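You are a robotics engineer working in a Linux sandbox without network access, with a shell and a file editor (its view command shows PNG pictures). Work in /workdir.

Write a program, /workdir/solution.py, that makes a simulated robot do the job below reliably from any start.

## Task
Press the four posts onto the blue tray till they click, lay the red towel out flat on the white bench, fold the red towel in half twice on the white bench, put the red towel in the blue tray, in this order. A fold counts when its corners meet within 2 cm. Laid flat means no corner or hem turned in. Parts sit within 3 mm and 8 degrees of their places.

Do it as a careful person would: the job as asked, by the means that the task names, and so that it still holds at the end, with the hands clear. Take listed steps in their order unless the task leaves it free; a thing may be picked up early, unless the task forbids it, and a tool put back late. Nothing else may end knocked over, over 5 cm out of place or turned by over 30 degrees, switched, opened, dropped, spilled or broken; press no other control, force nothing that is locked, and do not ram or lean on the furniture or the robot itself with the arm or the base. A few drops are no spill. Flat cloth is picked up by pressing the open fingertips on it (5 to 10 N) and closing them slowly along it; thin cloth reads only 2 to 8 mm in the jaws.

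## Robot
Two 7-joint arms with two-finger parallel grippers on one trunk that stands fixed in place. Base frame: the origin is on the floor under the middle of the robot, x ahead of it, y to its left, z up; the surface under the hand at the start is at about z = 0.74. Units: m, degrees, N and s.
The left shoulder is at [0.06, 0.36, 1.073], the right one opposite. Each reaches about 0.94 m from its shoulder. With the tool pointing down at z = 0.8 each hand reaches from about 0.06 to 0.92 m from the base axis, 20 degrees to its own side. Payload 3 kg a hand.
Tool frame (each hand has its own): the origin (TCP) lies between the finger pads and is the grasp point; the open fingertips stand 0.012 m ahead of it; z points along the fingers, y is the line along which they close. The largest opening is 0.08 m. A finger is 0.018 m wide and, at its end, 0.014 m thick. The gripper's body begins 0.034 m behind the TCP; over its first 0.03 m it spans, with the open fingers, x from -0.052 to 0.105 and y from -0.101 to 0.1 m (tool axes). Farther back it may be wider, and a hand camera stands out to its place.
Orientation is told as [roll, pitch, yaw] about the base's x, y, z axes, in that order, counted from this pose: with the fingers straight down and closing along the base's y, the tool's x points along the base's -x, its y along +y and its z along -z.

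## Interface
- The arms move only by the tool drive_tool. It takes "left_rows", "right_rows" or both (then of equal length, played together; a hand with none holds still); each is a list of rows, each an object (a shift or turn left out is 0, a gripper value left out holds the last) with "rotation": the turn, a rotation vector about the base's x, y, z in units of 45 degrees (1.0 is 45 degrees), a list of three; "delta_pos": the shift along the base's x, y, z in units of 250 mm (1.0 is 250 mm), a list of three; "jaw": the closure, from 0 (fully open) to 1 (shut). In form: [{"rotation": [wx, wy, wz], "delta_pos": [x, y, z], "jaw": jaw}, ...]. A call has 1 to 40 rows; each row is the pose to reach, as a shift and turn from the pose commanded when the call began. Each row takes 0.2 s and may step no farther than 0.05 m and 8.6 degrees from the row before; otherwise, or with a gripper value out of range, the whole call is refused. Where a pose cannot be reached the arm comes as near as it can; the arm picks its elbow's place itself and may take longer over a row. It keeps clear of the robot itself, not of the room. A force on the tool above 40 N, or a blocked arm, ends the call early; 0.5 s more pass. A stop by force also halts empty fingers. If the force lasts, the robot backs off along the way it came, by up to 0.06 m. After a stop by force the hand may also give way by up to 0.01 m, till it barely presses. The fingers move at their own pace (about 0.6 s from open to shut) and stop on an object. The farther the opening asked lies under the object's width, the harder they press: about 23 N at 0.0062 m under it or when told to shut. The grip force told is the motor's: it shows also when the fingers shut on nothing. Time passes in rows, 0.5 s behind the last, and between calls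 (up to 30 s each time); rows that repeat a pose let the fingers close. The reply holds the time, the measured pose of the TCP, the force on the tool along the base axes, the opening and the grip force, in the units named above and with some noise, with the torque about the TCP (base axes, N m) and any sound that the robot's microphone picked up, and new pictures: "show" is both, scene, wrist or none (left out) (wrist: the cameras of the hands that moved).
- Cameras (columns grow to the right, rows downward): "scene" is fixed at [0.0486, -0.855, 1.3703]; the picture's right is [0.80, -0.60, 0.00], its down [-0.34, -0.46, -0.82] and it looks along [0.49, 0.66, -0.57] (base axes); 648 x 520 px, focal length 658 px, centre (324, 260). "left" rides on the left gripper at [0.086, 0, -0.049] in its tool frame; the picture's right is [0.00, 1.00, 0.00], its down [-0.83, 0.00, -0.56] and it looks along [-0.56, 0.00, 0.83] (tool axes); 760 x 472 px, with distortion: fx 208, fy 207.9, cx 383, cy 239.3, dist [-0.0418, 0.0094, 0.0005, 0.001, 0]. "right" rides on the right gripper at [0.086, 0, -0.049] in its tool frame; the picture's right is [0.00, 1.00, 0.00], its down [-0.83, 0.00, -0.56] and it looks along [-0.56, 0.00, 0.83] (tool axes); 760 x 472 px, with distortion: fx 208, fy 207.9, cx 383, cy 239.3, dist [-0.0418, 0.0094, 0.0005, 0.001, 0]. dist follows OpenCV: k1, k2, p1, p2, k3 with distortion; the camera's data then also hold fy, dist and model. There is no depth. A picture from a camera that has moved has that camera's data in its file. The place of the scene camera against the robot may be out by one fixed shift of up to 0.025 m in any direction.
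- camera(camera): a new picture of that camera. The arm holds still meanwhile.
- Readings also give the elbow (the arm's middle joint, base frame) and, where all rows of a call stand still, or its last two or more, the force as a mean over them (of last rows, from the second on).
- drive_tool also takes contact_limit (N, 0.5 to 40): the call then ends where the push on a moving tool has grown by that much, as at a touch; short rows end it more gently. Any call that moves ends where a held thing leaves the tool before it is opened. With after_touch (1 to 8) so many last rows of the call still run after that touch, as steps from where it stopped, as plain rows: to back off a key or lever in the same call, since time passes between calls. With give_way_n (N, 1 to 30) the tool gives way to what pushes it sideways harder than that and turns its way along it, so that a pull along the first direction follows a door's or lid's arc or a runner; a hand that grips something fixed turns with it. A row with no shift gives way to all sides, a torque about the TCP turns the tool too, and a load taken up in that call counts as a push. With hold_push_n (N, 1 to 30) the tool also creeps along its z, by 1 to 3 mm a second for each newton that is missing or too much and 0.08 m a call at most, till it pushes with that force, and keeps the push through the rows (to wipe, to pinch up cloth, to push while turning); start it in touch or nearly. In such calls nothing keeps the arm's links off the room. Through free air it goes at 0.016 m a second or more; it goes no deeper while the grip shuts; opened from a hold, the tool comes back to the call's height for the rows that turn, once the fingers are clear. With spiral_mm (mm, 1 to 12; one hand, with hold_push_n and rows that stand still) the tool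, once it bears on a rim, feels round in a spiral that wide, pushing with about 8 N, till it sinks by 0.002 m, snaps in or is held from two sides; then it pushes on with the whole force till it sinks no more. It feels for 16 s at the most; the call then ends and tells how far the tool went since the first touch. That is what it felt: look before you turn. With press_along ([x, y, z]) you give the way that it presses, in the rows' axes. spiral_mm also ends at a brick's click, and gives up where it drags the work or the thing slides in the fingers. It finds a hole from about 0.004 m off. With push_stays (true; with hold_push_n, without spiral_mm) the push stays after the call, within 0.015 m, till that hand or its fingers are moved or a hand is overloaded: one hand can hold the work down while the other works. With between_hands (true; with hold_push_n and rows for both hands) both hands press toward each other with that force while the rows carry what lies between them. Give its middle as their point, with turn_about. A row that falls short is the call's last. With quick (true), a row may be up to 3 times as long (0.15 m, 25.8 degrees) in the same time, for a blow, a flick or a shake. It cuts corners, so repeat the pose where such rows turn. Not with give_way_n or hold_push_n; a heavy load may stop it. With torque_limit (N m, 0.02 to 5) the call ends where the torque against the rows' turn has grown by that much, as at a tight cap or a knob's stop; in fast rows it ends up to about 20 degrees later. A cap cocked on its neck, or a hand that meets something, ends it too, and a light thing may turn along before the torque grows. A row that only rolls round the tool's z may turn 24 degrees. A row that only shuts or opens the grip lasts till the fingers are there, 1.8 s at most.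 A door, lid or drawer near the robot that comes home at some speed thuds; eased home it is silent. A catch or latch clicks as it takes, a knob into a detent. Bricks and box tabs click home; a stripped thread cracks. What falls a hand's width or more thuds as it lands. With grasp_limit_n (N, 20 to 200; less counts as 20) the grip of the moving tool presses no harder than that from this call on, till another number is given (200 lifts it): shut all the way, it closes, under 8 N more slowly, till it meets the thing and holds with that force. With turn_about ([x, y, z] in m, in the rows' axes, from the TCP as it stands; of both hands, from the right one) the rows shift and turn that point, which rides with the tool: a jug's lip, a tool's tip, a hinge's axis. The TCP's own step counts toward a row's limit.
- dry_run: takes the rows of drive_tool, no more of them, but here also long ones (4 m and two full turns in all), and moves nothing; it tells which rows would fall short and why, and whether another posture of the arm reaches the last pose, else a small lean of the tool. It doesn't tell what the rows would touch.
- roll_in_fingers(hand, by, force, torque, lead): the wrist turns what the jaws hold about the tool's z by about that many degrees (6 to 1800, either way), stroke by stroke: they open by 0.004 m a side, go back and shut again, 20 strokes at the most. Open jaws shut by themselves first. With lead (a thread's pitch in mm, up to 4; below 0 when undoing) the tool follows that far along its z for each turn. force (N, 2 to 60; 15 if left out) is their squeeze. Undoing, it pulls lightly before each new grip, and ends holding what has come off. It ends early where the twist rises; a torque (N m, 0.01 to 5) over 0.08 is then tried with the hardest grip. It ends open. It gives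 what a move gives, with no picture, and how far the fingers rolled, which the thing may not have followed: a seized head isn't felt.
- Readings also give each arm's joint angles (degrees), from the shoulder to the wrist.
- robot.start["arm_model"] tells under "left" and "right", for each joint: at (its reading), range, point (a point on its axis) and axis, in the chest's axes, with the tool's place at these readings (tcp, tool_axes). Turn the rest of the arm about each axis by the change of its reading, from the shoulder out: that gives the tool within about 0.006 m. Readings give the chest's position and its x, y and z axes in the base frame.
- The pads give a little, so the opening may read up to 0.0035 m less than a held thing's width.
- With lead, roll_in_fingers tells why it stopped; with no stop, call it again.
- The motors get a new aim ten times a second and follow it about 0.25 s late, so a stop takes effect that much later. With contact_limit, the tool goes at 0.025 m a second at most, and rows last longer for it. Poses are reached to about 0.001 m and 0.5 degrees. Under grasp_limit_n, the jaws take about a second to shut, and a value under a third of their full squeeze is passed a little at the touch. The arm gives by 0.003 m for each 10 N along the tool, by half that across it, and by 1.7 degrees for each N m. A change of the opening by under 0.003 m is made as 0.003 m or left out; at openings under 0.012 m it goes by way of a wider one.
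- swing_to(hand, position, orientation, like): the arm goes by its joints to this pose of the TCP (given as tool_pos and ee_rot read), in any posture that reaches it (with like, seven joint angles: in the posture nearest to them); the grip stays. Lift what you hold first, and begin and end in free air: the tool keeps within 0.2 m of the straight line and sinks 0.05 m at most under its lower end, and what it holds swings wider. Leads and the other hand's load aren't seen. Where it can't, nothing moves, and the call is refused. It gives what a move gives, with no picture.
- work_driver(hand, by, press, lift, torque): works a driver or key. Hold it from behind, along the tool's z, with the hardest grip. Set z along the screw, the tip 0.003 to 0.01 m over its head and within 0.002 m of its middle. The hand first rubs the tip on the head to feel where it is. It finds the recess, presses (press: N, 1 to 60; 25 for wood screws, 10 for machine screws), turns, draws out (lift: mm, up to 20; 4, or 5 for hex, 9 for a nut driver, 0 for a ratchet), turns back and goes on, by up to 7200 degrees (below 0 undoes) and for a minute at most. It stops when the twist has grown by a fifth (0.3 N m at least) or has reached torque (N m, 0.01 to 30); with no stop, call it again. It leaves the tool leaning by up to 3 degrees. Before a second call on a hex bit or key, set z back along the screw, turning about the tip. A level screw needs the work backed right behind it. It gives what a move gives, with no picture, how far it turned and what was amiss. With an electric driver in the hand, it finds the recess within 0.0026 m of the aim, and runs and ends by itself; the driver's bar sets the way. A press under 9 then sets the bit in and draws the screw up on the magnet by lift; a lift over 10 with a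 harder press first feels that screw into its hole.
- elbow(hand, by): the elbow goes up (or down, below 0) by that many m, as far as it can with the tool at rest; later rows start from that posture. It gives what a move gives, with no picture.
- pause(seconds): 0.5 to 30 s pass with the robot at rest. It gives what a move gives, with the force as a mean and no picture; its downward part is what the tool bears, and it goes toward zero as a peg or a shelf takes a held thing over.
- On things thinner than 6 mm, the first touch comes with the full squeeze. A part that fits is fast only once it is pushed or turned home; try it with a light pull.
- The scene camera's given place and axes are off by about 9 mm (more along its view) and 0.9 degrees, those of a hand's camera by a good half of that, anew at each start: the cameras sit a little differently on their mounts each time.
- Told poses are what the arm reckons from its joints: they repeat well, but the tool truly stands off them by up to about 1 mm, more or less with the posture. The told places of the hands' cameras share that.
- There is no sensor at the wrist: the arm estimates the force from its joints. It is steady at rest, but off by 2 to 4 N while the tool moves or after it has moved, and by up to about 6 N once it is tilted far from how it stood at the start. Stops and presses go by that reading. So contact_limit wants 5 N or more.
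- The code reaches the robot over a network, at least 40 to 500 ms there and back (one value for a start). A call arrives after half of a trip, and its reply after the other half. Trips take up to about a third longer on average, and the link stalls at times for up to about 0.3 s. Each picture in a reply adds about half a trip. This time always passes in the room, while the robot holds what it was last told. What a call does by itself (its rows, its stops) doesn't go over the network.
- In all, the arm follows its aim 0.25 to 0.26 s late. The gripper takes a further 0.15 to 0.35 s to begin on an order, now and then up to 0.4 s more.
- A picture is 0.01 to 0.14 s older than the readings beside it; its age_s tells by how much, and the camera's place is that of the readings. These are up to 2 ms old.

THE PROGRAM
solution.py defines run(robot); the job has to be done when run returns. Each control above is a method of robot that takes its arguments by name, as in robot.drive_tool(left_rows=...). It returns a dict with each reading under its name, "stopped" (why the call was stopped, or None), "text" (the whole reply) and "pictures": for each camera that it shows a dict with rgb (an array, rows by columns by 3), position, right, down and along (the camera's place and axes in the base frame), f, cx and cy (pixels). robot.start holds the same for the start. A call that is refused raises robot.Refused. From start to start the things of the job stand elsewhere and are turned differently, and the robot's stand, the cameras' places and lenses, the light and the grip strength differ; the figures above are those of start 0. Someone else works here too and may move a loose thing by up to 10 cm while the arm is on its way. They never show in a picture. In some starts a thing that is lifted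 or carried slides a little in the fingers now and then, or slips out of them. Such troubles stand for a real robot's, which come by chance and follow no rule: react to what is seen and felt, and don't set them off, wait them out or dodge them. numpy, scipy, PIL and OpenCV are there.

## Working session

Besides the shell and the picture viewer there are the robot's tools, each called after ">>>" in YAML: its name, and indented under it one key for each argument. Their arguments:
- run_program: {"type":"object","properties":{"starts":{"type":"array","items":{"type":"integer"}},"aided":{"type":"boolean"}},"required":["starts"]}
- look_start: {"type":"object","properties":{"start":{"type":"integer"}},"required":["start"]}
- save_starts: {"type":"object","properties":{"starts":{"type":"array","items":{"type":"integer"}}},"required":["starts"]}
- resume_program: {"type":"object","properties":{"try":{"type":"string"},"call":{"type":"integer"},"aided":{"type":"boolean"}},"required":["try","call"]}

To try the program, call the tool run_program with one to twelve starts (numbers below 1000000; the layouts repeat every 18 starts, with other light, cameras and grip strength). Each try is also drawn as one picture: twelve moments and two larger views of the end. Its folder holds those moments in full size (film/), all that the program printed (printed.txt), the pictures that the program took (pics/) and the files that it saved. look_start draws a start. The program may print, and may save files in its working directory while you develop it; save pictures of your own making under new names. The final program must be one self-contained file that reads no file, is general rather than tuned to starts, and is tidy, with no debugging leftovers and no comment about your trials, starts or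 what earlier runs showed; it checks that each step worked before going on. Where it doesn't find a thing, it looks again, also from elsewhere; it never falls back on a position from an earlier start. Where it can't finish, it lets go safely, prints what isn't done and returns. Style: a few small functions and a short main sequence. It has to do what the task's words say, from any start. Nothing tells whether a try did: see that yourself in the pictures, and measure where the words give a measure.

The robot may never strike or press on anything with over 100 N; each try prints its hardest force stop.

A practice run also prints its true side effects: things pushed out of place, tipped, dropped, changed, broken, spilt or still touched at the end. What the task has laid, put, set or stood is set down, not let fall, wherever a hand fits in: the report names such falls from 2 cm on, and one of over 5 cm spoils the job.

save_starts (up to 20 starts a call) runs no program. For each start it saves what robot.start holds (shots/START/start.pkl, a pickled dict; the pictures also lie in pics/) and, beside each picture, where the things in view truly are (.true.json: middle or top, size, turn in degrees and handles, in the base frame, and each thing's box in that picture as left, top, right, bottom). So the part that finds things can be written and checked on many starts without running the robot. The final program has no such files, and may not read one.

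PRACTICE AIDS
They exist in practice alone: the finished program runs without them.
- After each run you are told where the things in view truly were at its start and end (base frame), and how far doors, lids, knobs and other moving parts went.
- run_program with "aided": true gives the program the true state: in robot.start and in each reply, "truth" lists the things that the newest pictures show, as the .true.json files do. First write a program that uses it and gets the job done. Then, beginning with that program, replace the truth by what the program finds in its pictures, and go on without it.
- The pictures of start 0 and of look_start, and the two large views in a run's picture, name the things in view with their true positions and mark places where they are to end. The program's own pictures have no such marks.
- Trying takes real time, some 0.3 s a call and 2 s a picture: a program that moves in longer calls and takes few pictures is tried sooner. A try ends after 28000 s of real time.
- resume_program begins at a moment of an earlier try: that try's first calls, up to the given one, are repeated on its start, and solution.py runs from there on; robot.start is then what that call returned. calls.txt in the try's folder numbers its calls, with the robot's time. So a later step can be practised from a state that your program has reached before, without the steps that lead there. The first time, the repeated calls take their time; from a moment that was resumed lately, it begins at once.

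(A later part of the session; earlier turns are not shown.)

>>> run_program:
  starts: [90,91,92,93,94,97,98,100,101,102,104,105]
  aided: true

```text
start 90: the program ran to its end; ended at 1181 s after 519 calls; force stops 12, the hardest at 40 N; side effects: none; picture: runs/087_start90/film.png
truly, at the start (base frame, m): blue tray middle [0.511, -0.422, 0.755], turned -81.0 degrees; yellow post middle [0.456, -0.069, 0.75], turned -92.0 degrees; yellow post middle [0.501, -0.177, 0.75], turned 47.0 degrees; yellow post middle [0.424, -0.187, 0.75], turned 113.0 degrees; yellow post middle [0.339, -0.104, 0.75], turned 32.0 degrees; red towel middle [0.508, 0.035, 0.758], its own corners [[0.378, -0.022, 0.741], [0.45, 0.011, 0.741], [0.53, -0.005, 0.776], [0.538, 0.159, 0.741]], 22% lying open; white bench top [0.593, 0.02, 0.74], turned 90.0 degrees; towel tray top [0.511, -0.422, 0.745], turned -81.0 degrees; leaflet middle [0.819, -0.322, 0.873], turned -88.0 degrees
truly, at the end (base frame, m): blue tray middle [0.514, -0.42, 0.755], turned -81.0 degrees; yellow post middle [0.648, -0.284, 0.784], turned 111.0 degrees; yellow post middle [0.683, -0.509, 0.784], turned 131.0 degrees; yellow post middle [0.344, -0.332, 0.784], turned 32.0 degrees; yellow post middle [0.379, -0.557, 0.784], turned 53.0 degrees; red towel middle [0.535, 0.177, 0.742], its own corners [[0.782, 0.36, 0.749], [0.448, 0.465, 0.741], [0.281, 0.007, 0.746], [0.591, -0.098, 0.767]], 98% lying open; white bench top [0.593, 0.02, 0.74], turned 90.0 degrees; towel tray top [0.514, -0.42, 0.745], turned -81.0 degrees; red flush cap middle [0.395, -0.77, 0.748], turned -90.0 degrees; blue jet middle [0.465, -0.78, 0.749], turned -90.0 degrees; blue jet middle [0.525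, -0.78, 0.749], turned -90.0 degrees
Not done: the towel could not be laid flat

start 91: the program ran to its end; ended at 1236 s after 602 calls; force stops 0; side effects: none; picture: runs/087_start91/film.png
truly, at the start (base frame, m): blue tray middle [0.63, -0.227, 0.755], turned 88.0 degrees; yellow post middle [0.491, 0.0, 0.75], turned -133.0 degrees; yellow post middle [0.749, 0.073, 0.75], turned 139.0 degrees; yellow post middle [0.622, 0.064, 0.75], turned -41.0 degrees; yellow post middle [0.4, -0.058, 0.75], turned 81.0 degrees; red towel middle [0.621, 0.287, 0.761], its own corners [[0.538, 0.173, 0.741], [0.605, 0.211, 0.742], [0.756, 0.262, 0.741], [0.588, 0.446, 0.741]], 24% lying open; white bench top [0.693, 0.17, 0.74], turned 90.0 degrees; towel tray top [0.63, -0.227, 0.745], turned 88.0 degrees; leaflet middle [0.914, -0.182, 0.873], turned -89.0 degrees
truly, at the end (base frame, m): blue tray middle [0.632, -0.225, 0.755], turned 88.0 degrees; yellow post middle [0.782, -0.343, 0.784], turned -138.0 degrees; yellow post middle [0.475, -0.335, 0.784], turned 63.0 degrees; yellow post middle [0.481, -0.107, 0.784], turned 119.0 degrees; yellow post middle [0.789, -0.116, 0.784], turned 141.0 degrees; red towel middle [0.598, 0.288, 0.742], its own corners [[0.47, 0.552, 0.741], [0.778, 0.529, 0.741], [0.759, 0.023, 0.749], [0.415, 0.063, 0.741]], 91% lying open; white bench top [0.693, 0.17, 0.74], turned 90.0 degrees; towel tray top [0.632, -0.225, 0.745], turned 88.0 degrees
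Not done: the towel could not be laid flat

start 92: the program ran to its end; ended at 832 s after 345 calls; force stops 10, the hardest at 40 N; side effects: none; picture: runs/087_start92/film.png
truly, at the start (base frame, m): blue tray middle [0.485, 0.024, 0.755], turned 91.0 degrees; yellow post middle [0.635, 0.401, 0.75], turned -165.0 degrees; yellow post middle [0.315, 0.223, 0.75], turned 173.0 degrees; yellow post middle [0.574, 0.249, 0.75], turned 171.0 degrees; yellow post middle [0.493, 0.204, 0.75], turned -68.0 degrees; red towel middle [0.571, 0.514, 0.759], its own corners [[0.45, 0.432, 0.741], [0.533, 0.49, 0.743], [0.587, 0.521, 0.778], [0.54, 0.683, 0.743]], 25% lying open; white bench top [0.593, 0.47, 0.74], turned 90.0 degrees; towel tray top [0.485, 0.024, 0.745], turned 91.0 degrees
truly, at the end (base frame, m): blue tray middle [0.489, 0.025, 0.755], turned 91.0 degrees; yellow post middle [0.338, -0.092, 0.784], turned -51.0 degrees; yellow post middle [0.333, 0.136, 0.784], turned -163.0 degrees; yellow post middle [0.646, -0.085, 0.784], turned -79.0 degrees; yellow post middle [0.641, 0.143, 0.784], turned 171.0 degrees; red towel middle [0.585, 0.51, 0.742], its own corners [[0.888, 0.561, 0.741], [0.644, 0.81, 0.741], [0.283, 0.44, 0.741], [0.553, 0.244, 0.741]], 95% lying open; white bench top [0.593, 0.47, 0.74], turned 90.0 degrees; towel tray top [0.489, 0.025, 0.745], turned 91.0 degrees; red flush cap middle [0.395, -0.32, 0.748], turned -90.0 degrees; blue jet middle [0.465, -0.33, 0.749], turned -90.0 degrees; blue jet middle [0.525, -0.33, 0.749], turned -90.0 degrees
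Not done: the towel was not found

start 93: the program ran to its end; ended at 793 s after 371 calls; force stops 6, the hardest at 40 N; side effects: none; picture: runs/087_start93/film.png
truly, at the start (base frame, m): blue tray middle [0.475, -0.282, 0.755], turned 102.0 degrees; yellow post middle [0.449, -0.039, 0.75], turned 166.0 degrees; yellow post middle [0.527, -0.072, 0.75], turned -77.0 degrees; yellow post middle [0.613, -0.063, 0.75], turned -57.0 degrees; yellow post middle [0.508, 0.057, 0.75], turned 66.0 degrees; red towel middle [0.588, 0.222, 0.758], its own corners [[0.455, 0.183, 0.741], [0.529, 0.211, 0.742], [0.582, 0.196, 0.796], [0.636, 0.387, 0.741]], 24% lying open; white bench top [0.593, 0.17, 0.74], turned 90.0 degrees; towel tray top [0.475, -0.282, 0.745], turned 102.0 degrees; leaflet middle [0.783, -0.176, 0.873], turned -89.0 degrees
truly, at the end (base frame, m): blue tray middle [0.477, -0.281, 0.755], turned 102.0 degrees; yellow post middle [0.604, -0.138, 0.784], turned 102.0 degrees; yellow post middle [0.651, -0.361, 0.784], turned 128.0 degrees; yellow post middle [0.303, -0.201, 0.784], turned 87.0 degrees; yellow post middle [0.35, -0.424, 0.784], turned 44.0 degrees; red towel middle [0.472, -0.282, 0.749], its own corners [[0.339, -0.228, 0.757], [0.33, -0.237, 0.746], [0.332, -0.233, 0.754], [0.333, -0.222, 0.751]], 26% lying open; white bench top [0.593, 0.17, 0.74], turned 90.0 degrees; towel tray top [0.477, -0.281, 0.745], turned 102.0 degrees; red flush cap middle [0.395, -0.62, 0.748], turned -90.0 degrees; blue jet middle [0.465, -0.63, 0.749], turned -90.0 degrees; blue jet middle [0.525, -0.63, 0.749], turned -90.0 degrees

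start 94: the program ran to its end; ended at 1409 s after 627 calls; force stops 0; side effects: none; picture: runs/087_start94/film.png
truly, at the start (base frame, m): blue tray middle [0.602, -0.193, 0.755], turned 177.0 degrees; yellow post middle [0.418, -0.226, 0.75], turned -15.0 degrees; yellow post middle [0.594, 0.144, 0.75], turned 41.0 degrees; yellow post middle [0.37, -0.047, 0.75], turned -108.0 degrees; yellow post middle [0.403, -0.162, 0.75], turned -67.0 degrees; red towel middle [0.597, 0.276, 0.759], its own corners [[0.472, 0.2, 0.741], [0.563, 0.257, 0.741], [0.611, 0.254, 0.785], [0.595, 0.44, 0.741]], 24% lying open; white bench top [0.643, 0.22, 0.74], turned 90.0 degrees; towel tray top [0.602, -0.193, 0.745], turned 177.0 degrees; leaflet middle [0.873, -0.108, 0.873], turned -91.0 degrees
truly, at the end (base frame, m): blue tray middle [0.604, -0.19, 0.755], turned 177.0 degrees; yellow post middle [0.725, -0.042, 0.784], turned 131.0 degrees; yellow post middle [0.482, -0.338, 0.784], turned 96.0 degrees; yellow post middle [0.497, -0.031, 0.784], turned 91.0 degrees; yellow post middle [0.71, -0.349, 0.784], turned 164.0 degrees; red towel middle [0.444, 0.336, 0.743], its own corners [[0.344, 0.03, 0.756], [0.628, 0.221, 0.741], [0.357, 0.622, 0.741], [0.625, 0.454, 0.741]], 60% lying open; white bench top [0.643, 0.22, 0.74], turned 90.0 degrees; towel tray top [0.604, -0.19, 0.745], turned 177.0 degrees; red flush cap middle [0.445, -0.57, 0.748], turned -90.0 degrees
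Not done: the towel could not be laid flat

start 97: the program ran to its end; ended at 1207 s after 501 calls; force stops 1, the hardest at 40 N; side effects: none; picture: runs/087_start97/film.png
truly, at the start (base frame, m): blue tray middle [0.714, -0.243, 0.755], turned -88.0 degrees; yellow post middle [0.682, -0.047, 0.75], turned -106.0 degrees; yellow post middle [0.745, 0.083, 0.75], turned -158.0 degrees; yellow post middle [0.592, -0.014, 0.75], turned 162.0 degrees; yellow post middle [0.584, -0.075, 0.75], turned -32.0 degrees; red towel middle [0.757, 0.221, 0.762], its own corners [[0.61, 0.165, 0.741], [0.713, 0.2, 0.741], [0.78, 0.203, 0.788], [0.797, 0.386, 0.741]], 25% lying open; white bench top [0.793, 0.17, 0.74], turned 90.0 degrees; towel tray top [0.714, -0.243, 0.745], turned -88.0 degrees
truly, at the end (base frame, m): blue tray middle [0.714, -0.245, 0.755], turned -86.0 degrees; yellow post middle [0.552, -0.142, 0.784], turned 143.0 degrees; yellow post middle [0.569, -0.37, 0.784], turned -99.0 degrees; yellow post middle [0.876, -0.347, 0.784], turned -129.0 degrees; yellow post middle [0.859, -0.119, 0.784], turned 161.0 degrees; red towel middle [0.711, -0.247, 0.75], its own corners [[0.587, -0.166, 0.749], [0.596, -0.186, 0.752], [0.579, -0.184, 0.763], [0.592, -0.168, 0.748]], 26% lying open; white bench top [0.793, 0.17, 0.74], turned 90.0 degrees; towel tray top [0.714, -0.245, 0.745], turned -86.0 degrees
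The corners of a fold may not quite meet, and there is little time to make it again.

start 98: the program ran to its end; ended at 539 s after 236 calls; force stops 5, the hardest at 40 N; side effects: none; picture: runs/087_start98/film.png
truly, at the start (base frame, m): blue tray middle [0.63, -0.268, 0.755], turned -87.0 degrees; yellow post middle [0.567, -0.056, 0.75], turned -40.0 degrees; yellow post middle [0.452, 0.025, 0.75], turned 173.0 degrees; yellow post middle [0.64, -0.088, 0.75], turned -175.0 degrees; yellow post middle [0.62, 0.029, 0.75], turned 61.0 degrees; red towel middle [0.635, 0.197, 0.762], its own corners [[0.561, 0.083, 0.741], [0.584, 0.184, 0.741], [0.635, 0.203, 0.806], [0.564, 0.303, 0.741]], 20% lying open; white bench top [0.693, 0.17, 0.74], turned 90.0 degrees; towel tray top [0.63, -0.268, 0.745], turned -87.0 degrees
truly, at the end (base frame, m): blue tray middle [0.632, -0.267, 0.755], turned -87.0 degrees; yellow post middle [0.792, -0.372, 0.784], turned 127.0 degrees; yellow post middle [0.779, -0.144, 0.784], turned -129.0 degrees; yellow post middle [0.471, -0.163, 0.784], turned 80.0 degrees; yellow post middle [0.485, -0.39, 0.784], turned 60.0 degrees; red towel middle [0.633, -0.267, 0.749], its own corners [[0.507, -0.19, 0.747], [0.496, -0.195, 0.759], [0.5, -0.207, 0.756], [0.505, -0.195, 0.746]], 26% lying open; white bench top [0.693, 0.17, 0.74], turned 90.0 degrees; towel tray top [0.632, -0.267, 0.745], turned -87.0 degrees; red flush cap middle [0.495, -0.62, 0.748], turned -90.0 degrees

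start 100: the program ran to its end; ended at 1157 s after 484 calls; force stops 17, the hardest at 40 N; side effects: none; picture: runs/087_start100/film.png
truly, at the start (base frame, m): blue tray middle [0.635, -0.325, 0.755], turned -120.0 degrees; yellow post middle [0.82, 0.027, 0.75], turned 130.0 degrees; yellow post middle [0.695, -0.085, 0.75], turned 34.0 degrees; yellow post middle [0.535, -0.028, 0.75], turned 62.0 degrees; yellow post middle [0.686, -0.01, 0.75], turned -70.0 degrees; red towel middle [0.656, 0.204, 0.761], its own corners [[0.557, 0.113, 0.741], [0.626, 0.17, 0.742], [0.712, 0.145, 0.753], [0.641, 0.353, 0.741]], 20% lying open; white bench top [0.743, 0.12, 0.74], turned 90.0 degrees; towel tray top [0.635, -0.325, 0.745], turned -120.0 degrees; leaflet middle [0.965, -0.243, 0.873], turned -89.0 degrees
truly, at the end (base frame, m): blue tray middle [0.638, -0.321, 0.755], turned -120.0 degrees; yellow post middle [0.447, -0.343, 0.784], turned 99.0 degrees; yellow post middle [0.561, -0.145, 0.784], turned 147.0 degrees; yellow post middle [0.828, -0.3, 0.784], turned 132.0 degrees; yellow post middle [0.714, -0.497, 0.784], turned 92.0 degrees; red towel middle [0.616, 0.233, 0.742], its own corners [[0.44, 0.49, 0.741], [0.785, 0.488, 0.741], [0.8, -0.018, 0.743], [0.457, -0.014, 0.759]], 96% lying open; white bench top [0.743, 0.12, 0.74], turned 90.0 degrees; towel tray top [0.638, -0.321, 0.745], turned -120.0 degrees; red flush cap middle [0.545, -0.67, 0.748], turned -90.0 degrees
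Not done: the towel could not be laid flat

start 101: the program ran to its end; ended at 178 s after 97 calls; force stops 0; side effects: tray post on the floor; picture: runs/087_start101/film.png
truly, at the start (base frame, m): blue tray middle [0.684, -0.304, 0.755], turned -178.0 degrees; yellow post middle [0.562, -0.041, 0.75], turned 43.0 degrees; yellow post middle [0.7, -0.023, 0.75], turned 26.0 degrees; yellow post middle [0.745, 0.115, 0.75], turned 156.0 degrees; yellow post middle [0.492, -0.173, 0.75], turned -40.0 degrees; red towel middle [0.721, 0.25, 0.76], its own corners [[0.612, 0.171, 0.741], [0.696, 0.238, 0.741], [0.738, 0.243, 0.783], [0.706, 0.369, 0.742]], 22% lying open; white bench top [0.743, 0.17, 0.74], turned 90.0 degrees; towel tray top [0.684, -0.304, 0.745], turned -178.0 degrees; leaflet middle [0.966, -0.129, 0.873], turned -87.0 degrees
truly, at the end (base frame, m): blue tray middle [0.686, -0.304, 0.755], turned -178.0 degrees; yellow post middle [0.805, -0.454, 0.784], turned 104.0 degrees; yellow post middle [1.075, 0.221, 0.01], turned 20.0 degrees; yellow post middle [0.567, -0.153, 0.784], turned -78.0 degrees; yellow post middle [0.795, -0.146, 0.784], turned 140.0 degrees; red towel middle [0.721, 0.25, 0.76], its own corners [[0.612, 0.171, 0.741], [0.696, 0.238, 0.741], [0.738, 0.243, 0.783], [0.706, 0.369, 0.742]], 22% lying open; white bench top [0.743, 0.17, 0.74], turned 90.0 degrees; towel tray top [0.686, -0.304, 0.745], turned -178.0 degrees; red flush cap middle [0.545, -0.62, 0.748], turned -90.0 degrees
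Not done: 1 of the posts could not be found or reached

start 102: the program ran to its end; ended at 1102 s after 407 calls; force stops 8, the hardest at 40 N; side effects: none; picture: runs/087_start102/film.png
truly, at the start (base frame, m): blue tray middle [0.601, -0.223, 0.755], turned 99.0 degrees; yellow post middle [0.628, 0.1, 0.75], turned -159.0 degrees; yellow post middle [0.579, 0.047, 0.75], turned -14.0 degrees; yellow post middle [0.712, 0.062, 0.75], turned -7.0 degrees; yellow post middle [0.546, -0.011, 0.75], turned 1.0 degrees; red towel middle [0.591, 0.232, 0.76], its own corners [[0.498, 0.133, 0.741], [0.557, 0.194, 0.742], [0.589, 0.224, 0.79], [0.543, 0.315, 0.741]], 20% lying open; white bench top [0.693, 0.17, 0.74], turned 90.0 degrees; towel tray top [0.601, -0.223, 0.745], turned 99.0 degrees; leaflet middle [0.898, -0.166, 0.873], turned -89.0 degrees; blue jet middle [0.625, -0.63, 0.749], turned -90.0 degrees; blue jet middle [0.565, -0.63, 0.749], turned -90.0 degrees
truly, at the end (base frame, m): blue tray middle [0.603, -0.221, 0.755], turned 99.0 degrees; yellow post middle [0.434, -0.132, 0.784], turned 101.0 degrees; yellow post middle [0.773, -0.31, 0.784], turned 139.0 degrees; yellow post middle [0.469, -0.357, 0.784], turned 83.0 degrees; yellow post middle [0.738, -0.084, 0.784], turned 140.0 degrees; red towel middle [0.655, 0.302, 0.743], its own corners [[0.487, 0.076, 0.744], [0.735, 0.044, 0.741], [0.868, 0.492, 0.741], [0.576, 0.576, 0.744]], 81% lying open; white bench top [0.693, 0.17, 0.74], turned 90.0 degrees; towel tray top [0.603, -0.221, 0.745], turned 99.0 degrees
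Not done: the towel could not be laid flat

start 104: the program ran to its end; ended at 824 s after 345 calls; force stops 2, the hardest at 40 N; side effects: none; picture: runs/087_start104/film.png
truly, at the start (base frame, m): blue tray middle [0.639, -0.307, 0.755], turned -2.0 degrees; yellow post middle [0.732, -0.09, 0.75], turned 133.0 degrees; yellow post middle [0.466, -0.156, 0.75], turned -123.0 degrees; yellow post middle [0.731, 0.003, 0.75], turned 119.0 degrees; yellow post middle [0.612, 0.017, 0.75], turned 11.0 degrees; red towel middle [0.686, 0.2, 0.761], its own corners [[0.57, 0.097, 0.741], [0.658, 0.143, 0.741], [0.711, 0.193, 0.792], [0.666, 0.348, 0.741]], 23% lying open; white bench top [0.743, 0.12, 0.74], turned 90.0 degrees; towel tray top [0.639, -0.307, 0.745], turned -2.0 degrees
truly, at the end (base frame, m): blue tray middle [0.641, -0.306, 0.755], turned -2.0 degrees; yellow post middle [0.75, -0.463, 0.784], turned -141.0 degrees; yellow post middle [0.759, -0.155, 0.784], turned 140.0 degrees; yellow post middle [0.531, -0.149, 0.784], turned -57.0 degrees; yellow post middle [0.522, -0.456, 0.784], turned 58.0 degrees; red towel middle [0.644, -0.305, 0.75], its own corners [[0.735, -0.181, 0.748], [0.732, -0.187, 0.759], [0.719, -0.188, 0.757], [0.737, -0.181, 0.746]], 25% lying open; white bench top [0.743, 0.12, 0.74], turned 90.0 degrees; towel tray top [0.641, -0.306, 0.745], turned -2.0 degrees

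start 105: the program ran to its end; ended at 631 s after 301 calls; force stops 7, the hardest at 40 N; side effects: none; picture: runs/087_start105/film.png
truly, at the start (base frame, m): blue tray middle [0.61, -0.356, 0.755], turned 126.0 degrees; yellow post middle [0.647, -0.015, 0.75], turned 168.0 degrees; yellow post middle [0.62, -0.107, 0.75], turned 69.0 degrees; yellow post middle [0.489, 0.045, 0.75], turned 163.0 degrees; yellow post middle [0.504, -0.032, 0.75], turned -2.0 degrees; red towel middle [0.679, 0.172, 0.761], its own corners [[0.543, 0.147, 0.741], [0.618, 0.147, 0.743], [0.682, 0.129, 0.796], [0.697, 0.338, 0.741]], 23% lying open; white bench top [0.743, 0.12, 0.74], turned 90.0 degrees; towel tray top [0.61, -0.356, 0.745], turned 126.0 degrees
truly, at the end (base frame, m): blue tray middle [0.611, -0.355, 0.755], turned 126.0 degrees; yellow post middle [0.553, -0.538, 0.784], turned 21.0 degrees; yellow post middle [0.419, -0.353, 0.784], turned 93.0 degrees; yellow post middle [0.669, -0.173, 0.784], turned -106.0 degrees; yellow post middle [0.802, -0.357, 0.784], turned 129.0 degrees; red towel middle [0.619, -0.355, 0.749], its own corners [[0.675, -0.218, 0.758], [0.677, -0.219, 0.746], [0.677, -0.218, 0.748], [0.672, -0.212, 0.757]], 26% lying open; white bench top [0.743, 0.12, 0.74], turned 90.0 degrees; towel tray top [0.611, -0.355, 0.745], turned 126.0 degrees; red flush cap middle [0.545, -0.67, 0.748], turned -90.0 degrees
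```

```bash
cd /workdir; python3 dev/sm.py 087; python3 dev/tF3.py 087; grep -h "NEAT" runs/087_*/log.txt | wc -l
```

```text
087_start100 posts@349 .2 miss .47 miss .57 .92 F4 .93 sl .93 .93 F4 .98 F0 
   flat@1473 [350, 515, 349, 492] z[7, 1, 1, 17] F1@1598 True 03:9/17 12:2/3 
   fold2@1947 False [61, 43, 33, 86, 63, 22] max3d 599 .37 .5 .63 .66 .29 .56 .54 miss .53 .96 F2
087_start101 
087_start102 posts@253 .2 .47 .59 .45 .48 .28 .28 .41 .58 .2 .44 .56 .86 .86 .83 .38 .33 .55
087_start104 posts@273 .23 .31 .38 .47 .59 .51 .57 .71 .96 F2 .96 F2 .98 F0 
   flat@1871 [348, 513, 351, 497] z[2, 9, 6, 4] F1@2017 True 03:11/11 12:6/10 
   fold2@2199 True [4, 13, 9, 9, 10, 15] max3d 18 sl sl 
   done@2380 820.1 [6, 17, 2, 13, 7, 19] max3d 22
087_start105 posts@256 .23 .42 miss .58 .96 F2 .96 F2 .0 F0 
   flat@1130 [353, 512, 347, 515] z[3, 1, 2, 1] F1@1293 True 03:11/11 12:3/3 sl 
   fold2@1512 True [7, 7, 5, 2, 10, 8] max3d 15 sl sl 
   done@1767 627.7 [2, 2, 6, 1, 8, 7] max3d 13
087_start90 posts@294 .22 miss .35 .36 .42 miss miss .53 .53 miss .34 .51 .28 .75 .96 F1 .96 F1 .98 F1 .99 F1 miss .94 F2 .95 F2 .9 F3 .9 F3 .89 F3 .89 F3 .97 F1 .97 F1 miss
087_start91 posts@282 .24 .37 .48 .88 sl .87 .87 F4 .89 miss .97 F2 .99 F1 .99 F1 .98 F1 .98 F1 .99 F1 .98 F1 .95 sl .97 .97 F1 .97 F1 .91 F4 .91 F4 .91 sl .92 .92 sl .93 .93 F3 .94 F3 .98 F2 .97 F1 .88 F4 .89 F4 .91 F4
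087_start92 posts@407 .25 miss .45 .6 .38 miss .46 .43 .42 .45 .58 miss miss
087_start93 posts@315 .24 miss .33 .24 .4 .59 .94 F2 .94 F2 .99 F1 .99 F0 
   flat@1596 [342, 511, 348, 505] z[5, 14, 9, 6] F1@1758 True 03:8/9 12:27/29 
   fold2@1928 True [25, 13, 8, 26, 32, 11] max3d 33 sl miss sl 
   done@2222 790.9 [12, 8, 8, 4, 15, 11] max3d 16
087_start94 posts@318 .24 miss .42 .77 miss .93 F2 .93 F2 .91 F4 .9 F4 .9 F4 .91 F4 .84 F4 .83 F4 .9 F4 .91 F4 .92 F4 .91 F4 .89 F4 .9 F4 .84 F4 .82 .81 .91 F2
087_start97 posts@242 .25 .44 .57 miss .52 .73 .95 F2 .97 F0 
   flat@1403 [336, 497, 350, 513] z[4, 17, 6, 5] F1@1546 True 03:13/14 12:10/23 
   fold2@1885 False [121, 83, 39, 68, 134, 77] max3d 580 .35 .57 .57 .53 .57 .84 .96 F1 .97 F1 .98 F1 .98 F0 
   flat@3064 [343, 502, 351, 498] z[1, 19, 1, 2] F1@3205 True 03:11/11 12:12/18 
   fold2@3474 True [23, 12, 9, 15, 18, 15] max3d 23 sl sl 
   done@3713 1204.0 [21, 19, 5, 17, 18, 20] max3d 25
087_start98 posts@267 .2 .36 .65 .97 F0 
   flat@1002 [351, 502, 345, 513] z[1, 1, 8, 1] F1@1187 True 03:5/5 12:8/10 
   fold2@1380 True [11, 13, 7, 12, 13, 9] max3d 18 sl sl 
   done@1631 535.8 [12, 18, 5, 12, 9, 12] max3d 20
False 8 087_start98 CreaseHold 0.79 [ 0.41  0.39  0.79 -0.08  0.13  0.21 -0.51 -0.53]
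False 9 087_start100 CreaseHold 0.49 [ 0.45  0.24  0.49 -0.54 -0.21  0.33 -0.88 -0.37]
False 11 087_start104 CreaseHold 0.76 [ 0.42  0.38  0.76 -0.67 -0.47  0.63  0.24 -0.5 ]
False 11 087_start105 CreaseHold 0.54 [ 0.54  0.17  0.   -0.38 -0.31  0.01 -1.04 -0.32]
False 12 087_start97 CreaseHold 0.53 [ 0.45  0.27  0.32 -0.62 -0.05  0.53 -0.31 -0.61]
False 13 087_start97 CreaseHold 0.92 [ 0.46  0.46  0.92 -0.74 -0.42  0.44 -0.32 -0.67]
False 27 087_start93 CreaseHold 1.09 [ 0.46  0.54  0.   -0.9  -0.27  1.09 -0.52 -0.9 ]
True 10 087_start105 EndHold 0.45 [ 0.45  0.13  0.08 -0.98  0.27]
True 13 087_start98 EndHold 0.80 [ 0.41  0.8   0.08 -0.9   0.76]
True 15 087_start104 EndHold 0.82 [0.71 0.63 0.11 0.02 0.82]
True 23 087_start97 EndHold 1.49 [ 0.75  1.02  1.49 -0.24  0.62]
True 32 087_start93 EndHold 1.56 [0.45 0.2  0.29 0.48 1.56]
True 33 087_start97 EndHold 1.41 [ 0.29  1.41  0.71 -1.45  0.89]
True 291 087_start100 EndHold 2.33 [ 2.33  1.13  0.08 -0.67  0.57]
14
```

```bash
cd /workdir; grep -v " plan " runs/087_start101/log.txt | cut -c1-210 | tail -75
```

```text
 101   t 66.7 right [0.7541, -0.1133, 0.9208, 140.1, 62.6] F [-2.2, 2.0, 2.2] w 0.0336 0.0 q [40.0, 41.0, -14.0, 94.0, -74.0, 51.0, -56.0]
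 105   t 70.7 right [0.5667, -0.0372, 0.9068, 222.5, -27.1] F [-1.2, -0.7, 1.6] w 0.0336 0.0 q [15.0, 38.0, 24.0, 88.0, -17.0, 84.0, -179.0]
 108   t 71.8 right [0.5665, -0.037, 0.8271, 222.3, -27.1] F [-0.9, 0.0, 1.0] w 0.0416 0.0 q [17.0, 45.0, 21.0, 89.0, -18.0, 77.0, -178.0]
 110 kept 13 right
 110 there True (np.float32(0.028790414), np.float64(0.0)) (np.float32(0.003138125), np.float64(0.017737457592155424))
 111   t 73.5 right [0.5669, -0.0372, 0.7851, 222.4, -27.0] F [-1.4, 0.6, 1.7] w 0.0416 0.2 q [18.0, 50.0, 20.0, 88.0, -20.0, 73.0, -177.0]
 113   t 75.4 right [0.5668, -0.0364, 0.7564, 222.4, -27.0] F [-2.2, 1.2, 1.6] w 0.0416 0.0 q [18.0, 53.0, 20.0, 87.0, -20.0, 71.0, -177.0]
 115   t 77.0 right [0.5668, -0.0364, 0.7564, 222.4, -27.0] F [-2.3, 1.2, 1.5] w 0.0198 32.6 q [18.0, 53.0, 20.0, 87.0, -20.0, 71.0, -177.0]
 119   t 79.0 right [0.5668, -0.0371, 0.9064, 222.4, -27.0] F [0.1, 0.8, 1.3] w 0.0198 33.1 q [15.0, 38.0, 24.0, 88.0, -17.0, 84.0, -179.0]
 129   t 83.9 right [0.7919, -0.4038, 0.9301, 100.1, 63.0] F [-3.5, 1.9, 1.3] w 0.0198 32.7 q [18.0, 46.0, -13.0, 82.0, -60.0, 68.0, -58.0]
 133   t 85.2 right [0.7926, -0.404, 0.8302, 100.0, 63.0] F [-2.8, 2.4, 2.6] w 0.0198 33.7 q [18.0, 57.0, -13.0, 77.0, -60.0, 65.0, -52.0]
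 134 kept 14 right
 135 pin match 0.6499999761581421
 135 held [-0.0057, 0.0003] 0.0208 0.02
 135 pin [0.8031, -0.4522] [0.8011, -0.4547] [0.0007, -0.0057]
 138   t 87.3 right [0.8029, -0.4463, 0.8128, 100.0, 63.0] F [-3.1, 1.4, 1.6] w 0.0198 33.2 q [15.0, 61.0, -14.0, 74.0, -61.0, 62.0, -53.0]
 140   t 89.0 right [0.8024, -0.4468, 0.7952, 100.2, 62.9] F [-3.6, 1.9, 3.4] w 0.0198 32.7 q [14.0, 63.0, -14.0, 73.0, -61.0, 62.0, -53.0]
 145   t 91.2 right [0.8033, -0.4466, 0.7913, 99.7, 63.5] F [-7.2, 1.2, 22.0] w 0.0198 33.2 q [14.0, 64.0, -14.0, 72.0, -61.0, 62.0, -52.0]
 145       ['heard: snap']
 148   t 93.4 right [0.8034, -0.4465, 0.7913, 99.7, 63.5] F [-2.2, 2.2, 3.3] w 0.0339 0.1 q [15.0, 64.0, -14.0, 72.0, -61.0, 62.0, -52.0]
 150   t 95.6 right [0.7907, -0.4044, 0.9189, 100.8, 62.5] F [-3.3, 2.5, 2.9] w 0.0339 0.1 q [19.0, 47.0, -13.0, 82.0, -60.0, 68.0, -58.0]
 156   t 99.7 right [0.7384, 0.1184, 0.906, -24.0, -27.0] F [-2.1, 0.5, 1.4] w 0.0339 0.0 q [44.0, 61.0, -8.0, 53.0, -21.0, 56.0, 75.0]
 158   t 101.0 right [0.7383, 0.1179, 0.8267, 336.0, -27.0] F [-2.4, 1.1, 1.3] w 0.0419 0.0 q [43.0, 69.0, -8.0, 50.0, -21.0, 52.0, 77.0]
 159 kept 15 right
 159 there True (np.float32(0.034689903), np.float64(0.0)) (np.float32(0.0021594763), np.float64(-0.020364563822572013))
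 161   t 102.7 right [0.7392, 0.1177, 0.7846, 336.0, -27.0] F [-1.1, -0.9, 1.3] w 0.0419 0.0 q [43.0, 75.0, -9.0, 45.0, -21.0, 51.0, 78.0]
 165   t 104.6 right [0.739, 0.1169, 0.7559, 336.0, -27.0] F [-2.2, 0.0, 2.0] w 0.0419 0.1 q [43.0, 80.0, -9.0, 39.0, -20.0, 51.0, 78.0]
 170   t 106.4 right [0.739, 0.1173, 0.7564, 336.0, -27.0] F [-1.4, -0.6, 2.0] w 0.0195 33.2 q [43.0, 80.0, -9.0, 39.0, -20.0, 51.0, 78.0]
 177   t 108.3 right [0.7387, 0.1177, 0.9055, 336.0, -26.9] F [1.3, -0.1, 2.0] w 0.0195 33.2 q [44.0, 61.0, -9.0, 53.0, -20.0, 56.0, 74.0]
 184   t 111.9 right [0.5739, -0.2005, 0.9299, 280.4, 63.1] F [-1.6, -0.3, 0.6] w 0.0195 33.0 q [-10.0, 21.0, 11.0, 122.0, 63.0, 72.0, 39.0]
 187   t 113.3 right [0.5741, -0.2004, 0.8306, 280.5, 63.1] F [-0.3, -0.7, 1.6] w 0.0195 33.2 q [-10.0, 34.0, 11.0, 119.0, 64.0, 66.0, 31.0]
 189 kept 16 right
 189 pin match 0.7206000089645386
 189 held [-0.0057, -0.0013] 0.0216 0.0199
 189 pin [0.5655, -0.1539] [0.565, -0.1499] [-0.0024, 0.0053]
 192   t 115.3 right [0.5679, -0.1585, 0.8126, 280.5, 63.1] F [-0.3, 0.1, 0.8] w 0.0195 32.5 q [-7.0, 36.0, 13.0, 119.0, 68.0, 62.0, 30.0]
 194   t 117.1 right [0.5683, -0.1591, 0.795, 280.5, 63.2] F [-0.5, 0.5, 0.8] w 0.0195 33.1 q [-7.0, 39.0, 13.0, 117.0, 68.0, 62.0, 29.0]
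 199   t 119.2 right [0.5683, -0.1592, 0.7898, 280.6, 63.5] F [-5.8, -1.0, 22.2] w 0.0195 32.9 q [-7.0, 40.0, 13.0, 117.0, 68.0, 62.0, 29.0]
 199       ['heard: snap']
 202   t 121.6 right [0.5681, -0.1595, 0.7898, 280.6, 63.5] F [-1.7, 0.0, 0.7] w 0.0336 0.1 q [-7.0, 40.0, 13.0, 117.0, 68.0, 62.0, 28.0]
 205   t 123.8 right [0.573, -0.1998, 0.9235, 279.5, 62.4] F [-0.3, -1.2, -0.2] w 0.0336 0.0 q [-10.0, 21.0, 11.0, 123.0, 63.0, 71.0, 39.0]
 208   t 126.2 right [0.7061, -0.0202, 0.9065, 386.1, -9.9] F [-1.1, -0.5, 2.1] w 0.0336 0.0 q [36.0, 38.0, -10.0, 92.0, 9.0, 41.0, -3.0]
 209   t 127.9 right [0.7062, -0.0209, 0.8266, 386.0, -10.0] F [0.4, -0.3, -0.1] w 0.0416 0.0 q [35.0, 46.0, -8.0, 91.0, 10.0, 34.0, -4.0]
 211 kept 17 right
 211 there True (0.04, np.float64(0.04457018078289472)) (np.float32(0.0019050837), np.float64(0.0))
 212   t 129.4 right [0.7061, -0.0207, 0.7842, 386.0, -10.0] F [-1.2, 0.1, 0.6] w 0.0416 0.1 q [34.0, 50.0, -7.0, 89.0, 10.0, 31.0, -4.0]
 215   t 131.3 right [0.7059, -0.0204, 0.7562, 386.0, -10.0] F [-0.1, -1.3, 2.2] w 0.0416 0.1 q [34.0, 54.0, -7.0, 88.0, 10.0, 29.0, -4.0]
 217   t 133.4 right [0.7059, -0.0205, 0.7563, 386.0, -10.0] F [-0.1, -1.1, 2.0] w 0.0195 32.8 q [34.0, 54.0, -7.0, 88.0, 10.0, 29.0, -4.0]
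 220   t 135.4 right [0.7056, -0.0208, 0.9066, 386.1, -9.9] F [0.6, -1.4, 1.0] w 0.0195 33.2 q [35.0, 38.0, -8.0, 92.0, 7.0, 41.0, -2.0]
 225   t 138.1 right [0.5899, 0.0017, 0.9126, 340.8, -10.3] F [-2.1, -0.8, 2.5] w 0.0 25.6 q [52.0, 26.0, -17.0, 112.0, -2.0, 38.0, 57.0]
 225       ['heard: thud', 'stopped (right hand): the held thing left the tool; the commanded pose is now the measured one']
 228   t 140.5 right [0.4193, -0.3537, 1.0503, 359.9, 15.0] F [-1.9, 0.0, 1.7] w 0.0 25.5 q [8.0, -23.0, -7.0, 143.0, -2.0, 75.0, 3.0]
 228       ['heard: thud']
 233   t 144.0 right [0.4808, -0.0085, 0.907, -60.0, -10.1] F [-0.6, -0.6, 1.8] w 0.0 25.7 q [62.0, 15.0, -20.0, 126.0, -7.0, 42.0, 108.0]
 235   t 145.3 right [0.4814, -0.0093, 0.8015, 300.0, -10.1] F [-1.6, 0.5, 1.9] w 0.0 25.7 q [59.0, 29.0, -17.0, 125.0, -4.0, 29.0, 107.0]
 238   t 147.9 right [0.4809, -0.0098, 0.7566, 300.0, -10.1] F [-0.9, -0.4, 3.9] w 0.0 25.6 q [58.0, 35.0, -16.0, 124.0, -2.0, 24.0, 107.0]
 240   t 149.5 right [0.4809, -0.0098, 0.7567, 300.0, -10.1] F [-1.0, -0.4, 3.9] w 0.0419 0.1 q [58.0, 35.0, -16.0, 124.0, -2.0, 24.0, 107.0]
 242   t 151.1 right [0.4813, -0.0092, 0.9068, 300.0, -10.1] F [-0.6, -0.4, 0.3] w 0.0419 0.1 q [61.0, 15.0, -20.0, 126.0, -7.0, 42.0, 108.0]
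 249   t 157.3 right [0.481, -0.0093, 0.907, 479.8, -26.6] F [-0.7, -1.6, 1.7] w 0.0419 0.1 q [17.0, 15.0, 18.0, 128.0, 34.0, 42.0, -113.0]
 251   t 158.5 right [0.4812, -0.0093, 0.8268, 120.0, -27.0] F [-0.7, -0.8, 0.5] w 0.0419 0.0 q [17.0, 26.0, 19.0, 127.0, 37.0, 32.0, -118.0]
 253 kept 18 right
 253 there False (np.float32(0.00024574995), np.float64(0.0)) (np.float32(0.0024760365), np.float64(-0.12425705193175776))
 255   t 160.3 right [0.4814, -0.0094, 0.9068, 119.9, -26.8] F [-1.0, -0.8, 0.9] w 0.0419 0.1 q [16.0, 15.0, 19.0, 128.0, 34.0, 41.0, -113.0]
 259   t 164.1 right [0.5145, 0.0176, 0.928, 30.1, 14.8] F [-2.7, 0.1, 0.8] w 0.0419 0.0 q [52.0, 25.0, -14.0, 104.0, 9.0, 66.0, 4.0]
 260 kept 19 right
 263   t 166.7 right [0.7114, -0.07, 1.0272, -30.0, 14.9] F [-1.9, -0.2, 2.6] w 0.0419 0.0 q [32.0, 42.0, -18.0, 64.0, 22.0, 87.0, 44.0]
 265 kept 20 right
 267   t 168.8 right [0.711, -0.3209, 1.0277, -30.1, 14.9] F [-0.9, -1.1, 1.1] w 0.0419 0.0 q [14.0, 30.0, -16.0, 83.0, 15.0, 82.0, 25.0]
 269 kept 21 right
 272   t 171.9 right [0.6122, 0.0786, 1.0276, -30.0, 14.9] F [-0.2, -1.8, 0.7] w 0.0419 0.0 q [43.0, 36.0, -12.0, 74.0, 21.0, 79.0, 58.0]
 273 kept 22 right
 276   t 174.9 right [0.717, 0.0467, 1.005, -0.1, -15.0] F [1.0, -1.4, 1.1] w 0.0419 0.1 q [45.0, 39.0, -16.0, 77.0, 2.0, 53.0, 32.0]
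 278 kept 23 right
 278 posts []
 282   t 178.2 right [0.4196, -0.3541, 1.0504, -0.1, 14.8] F [-0.9, -0.2, 1.2] w 0.0419 0.0 q [-10.0, -23.0, 10.0, 143.0, 4.0, 74.0, -2.0]
```

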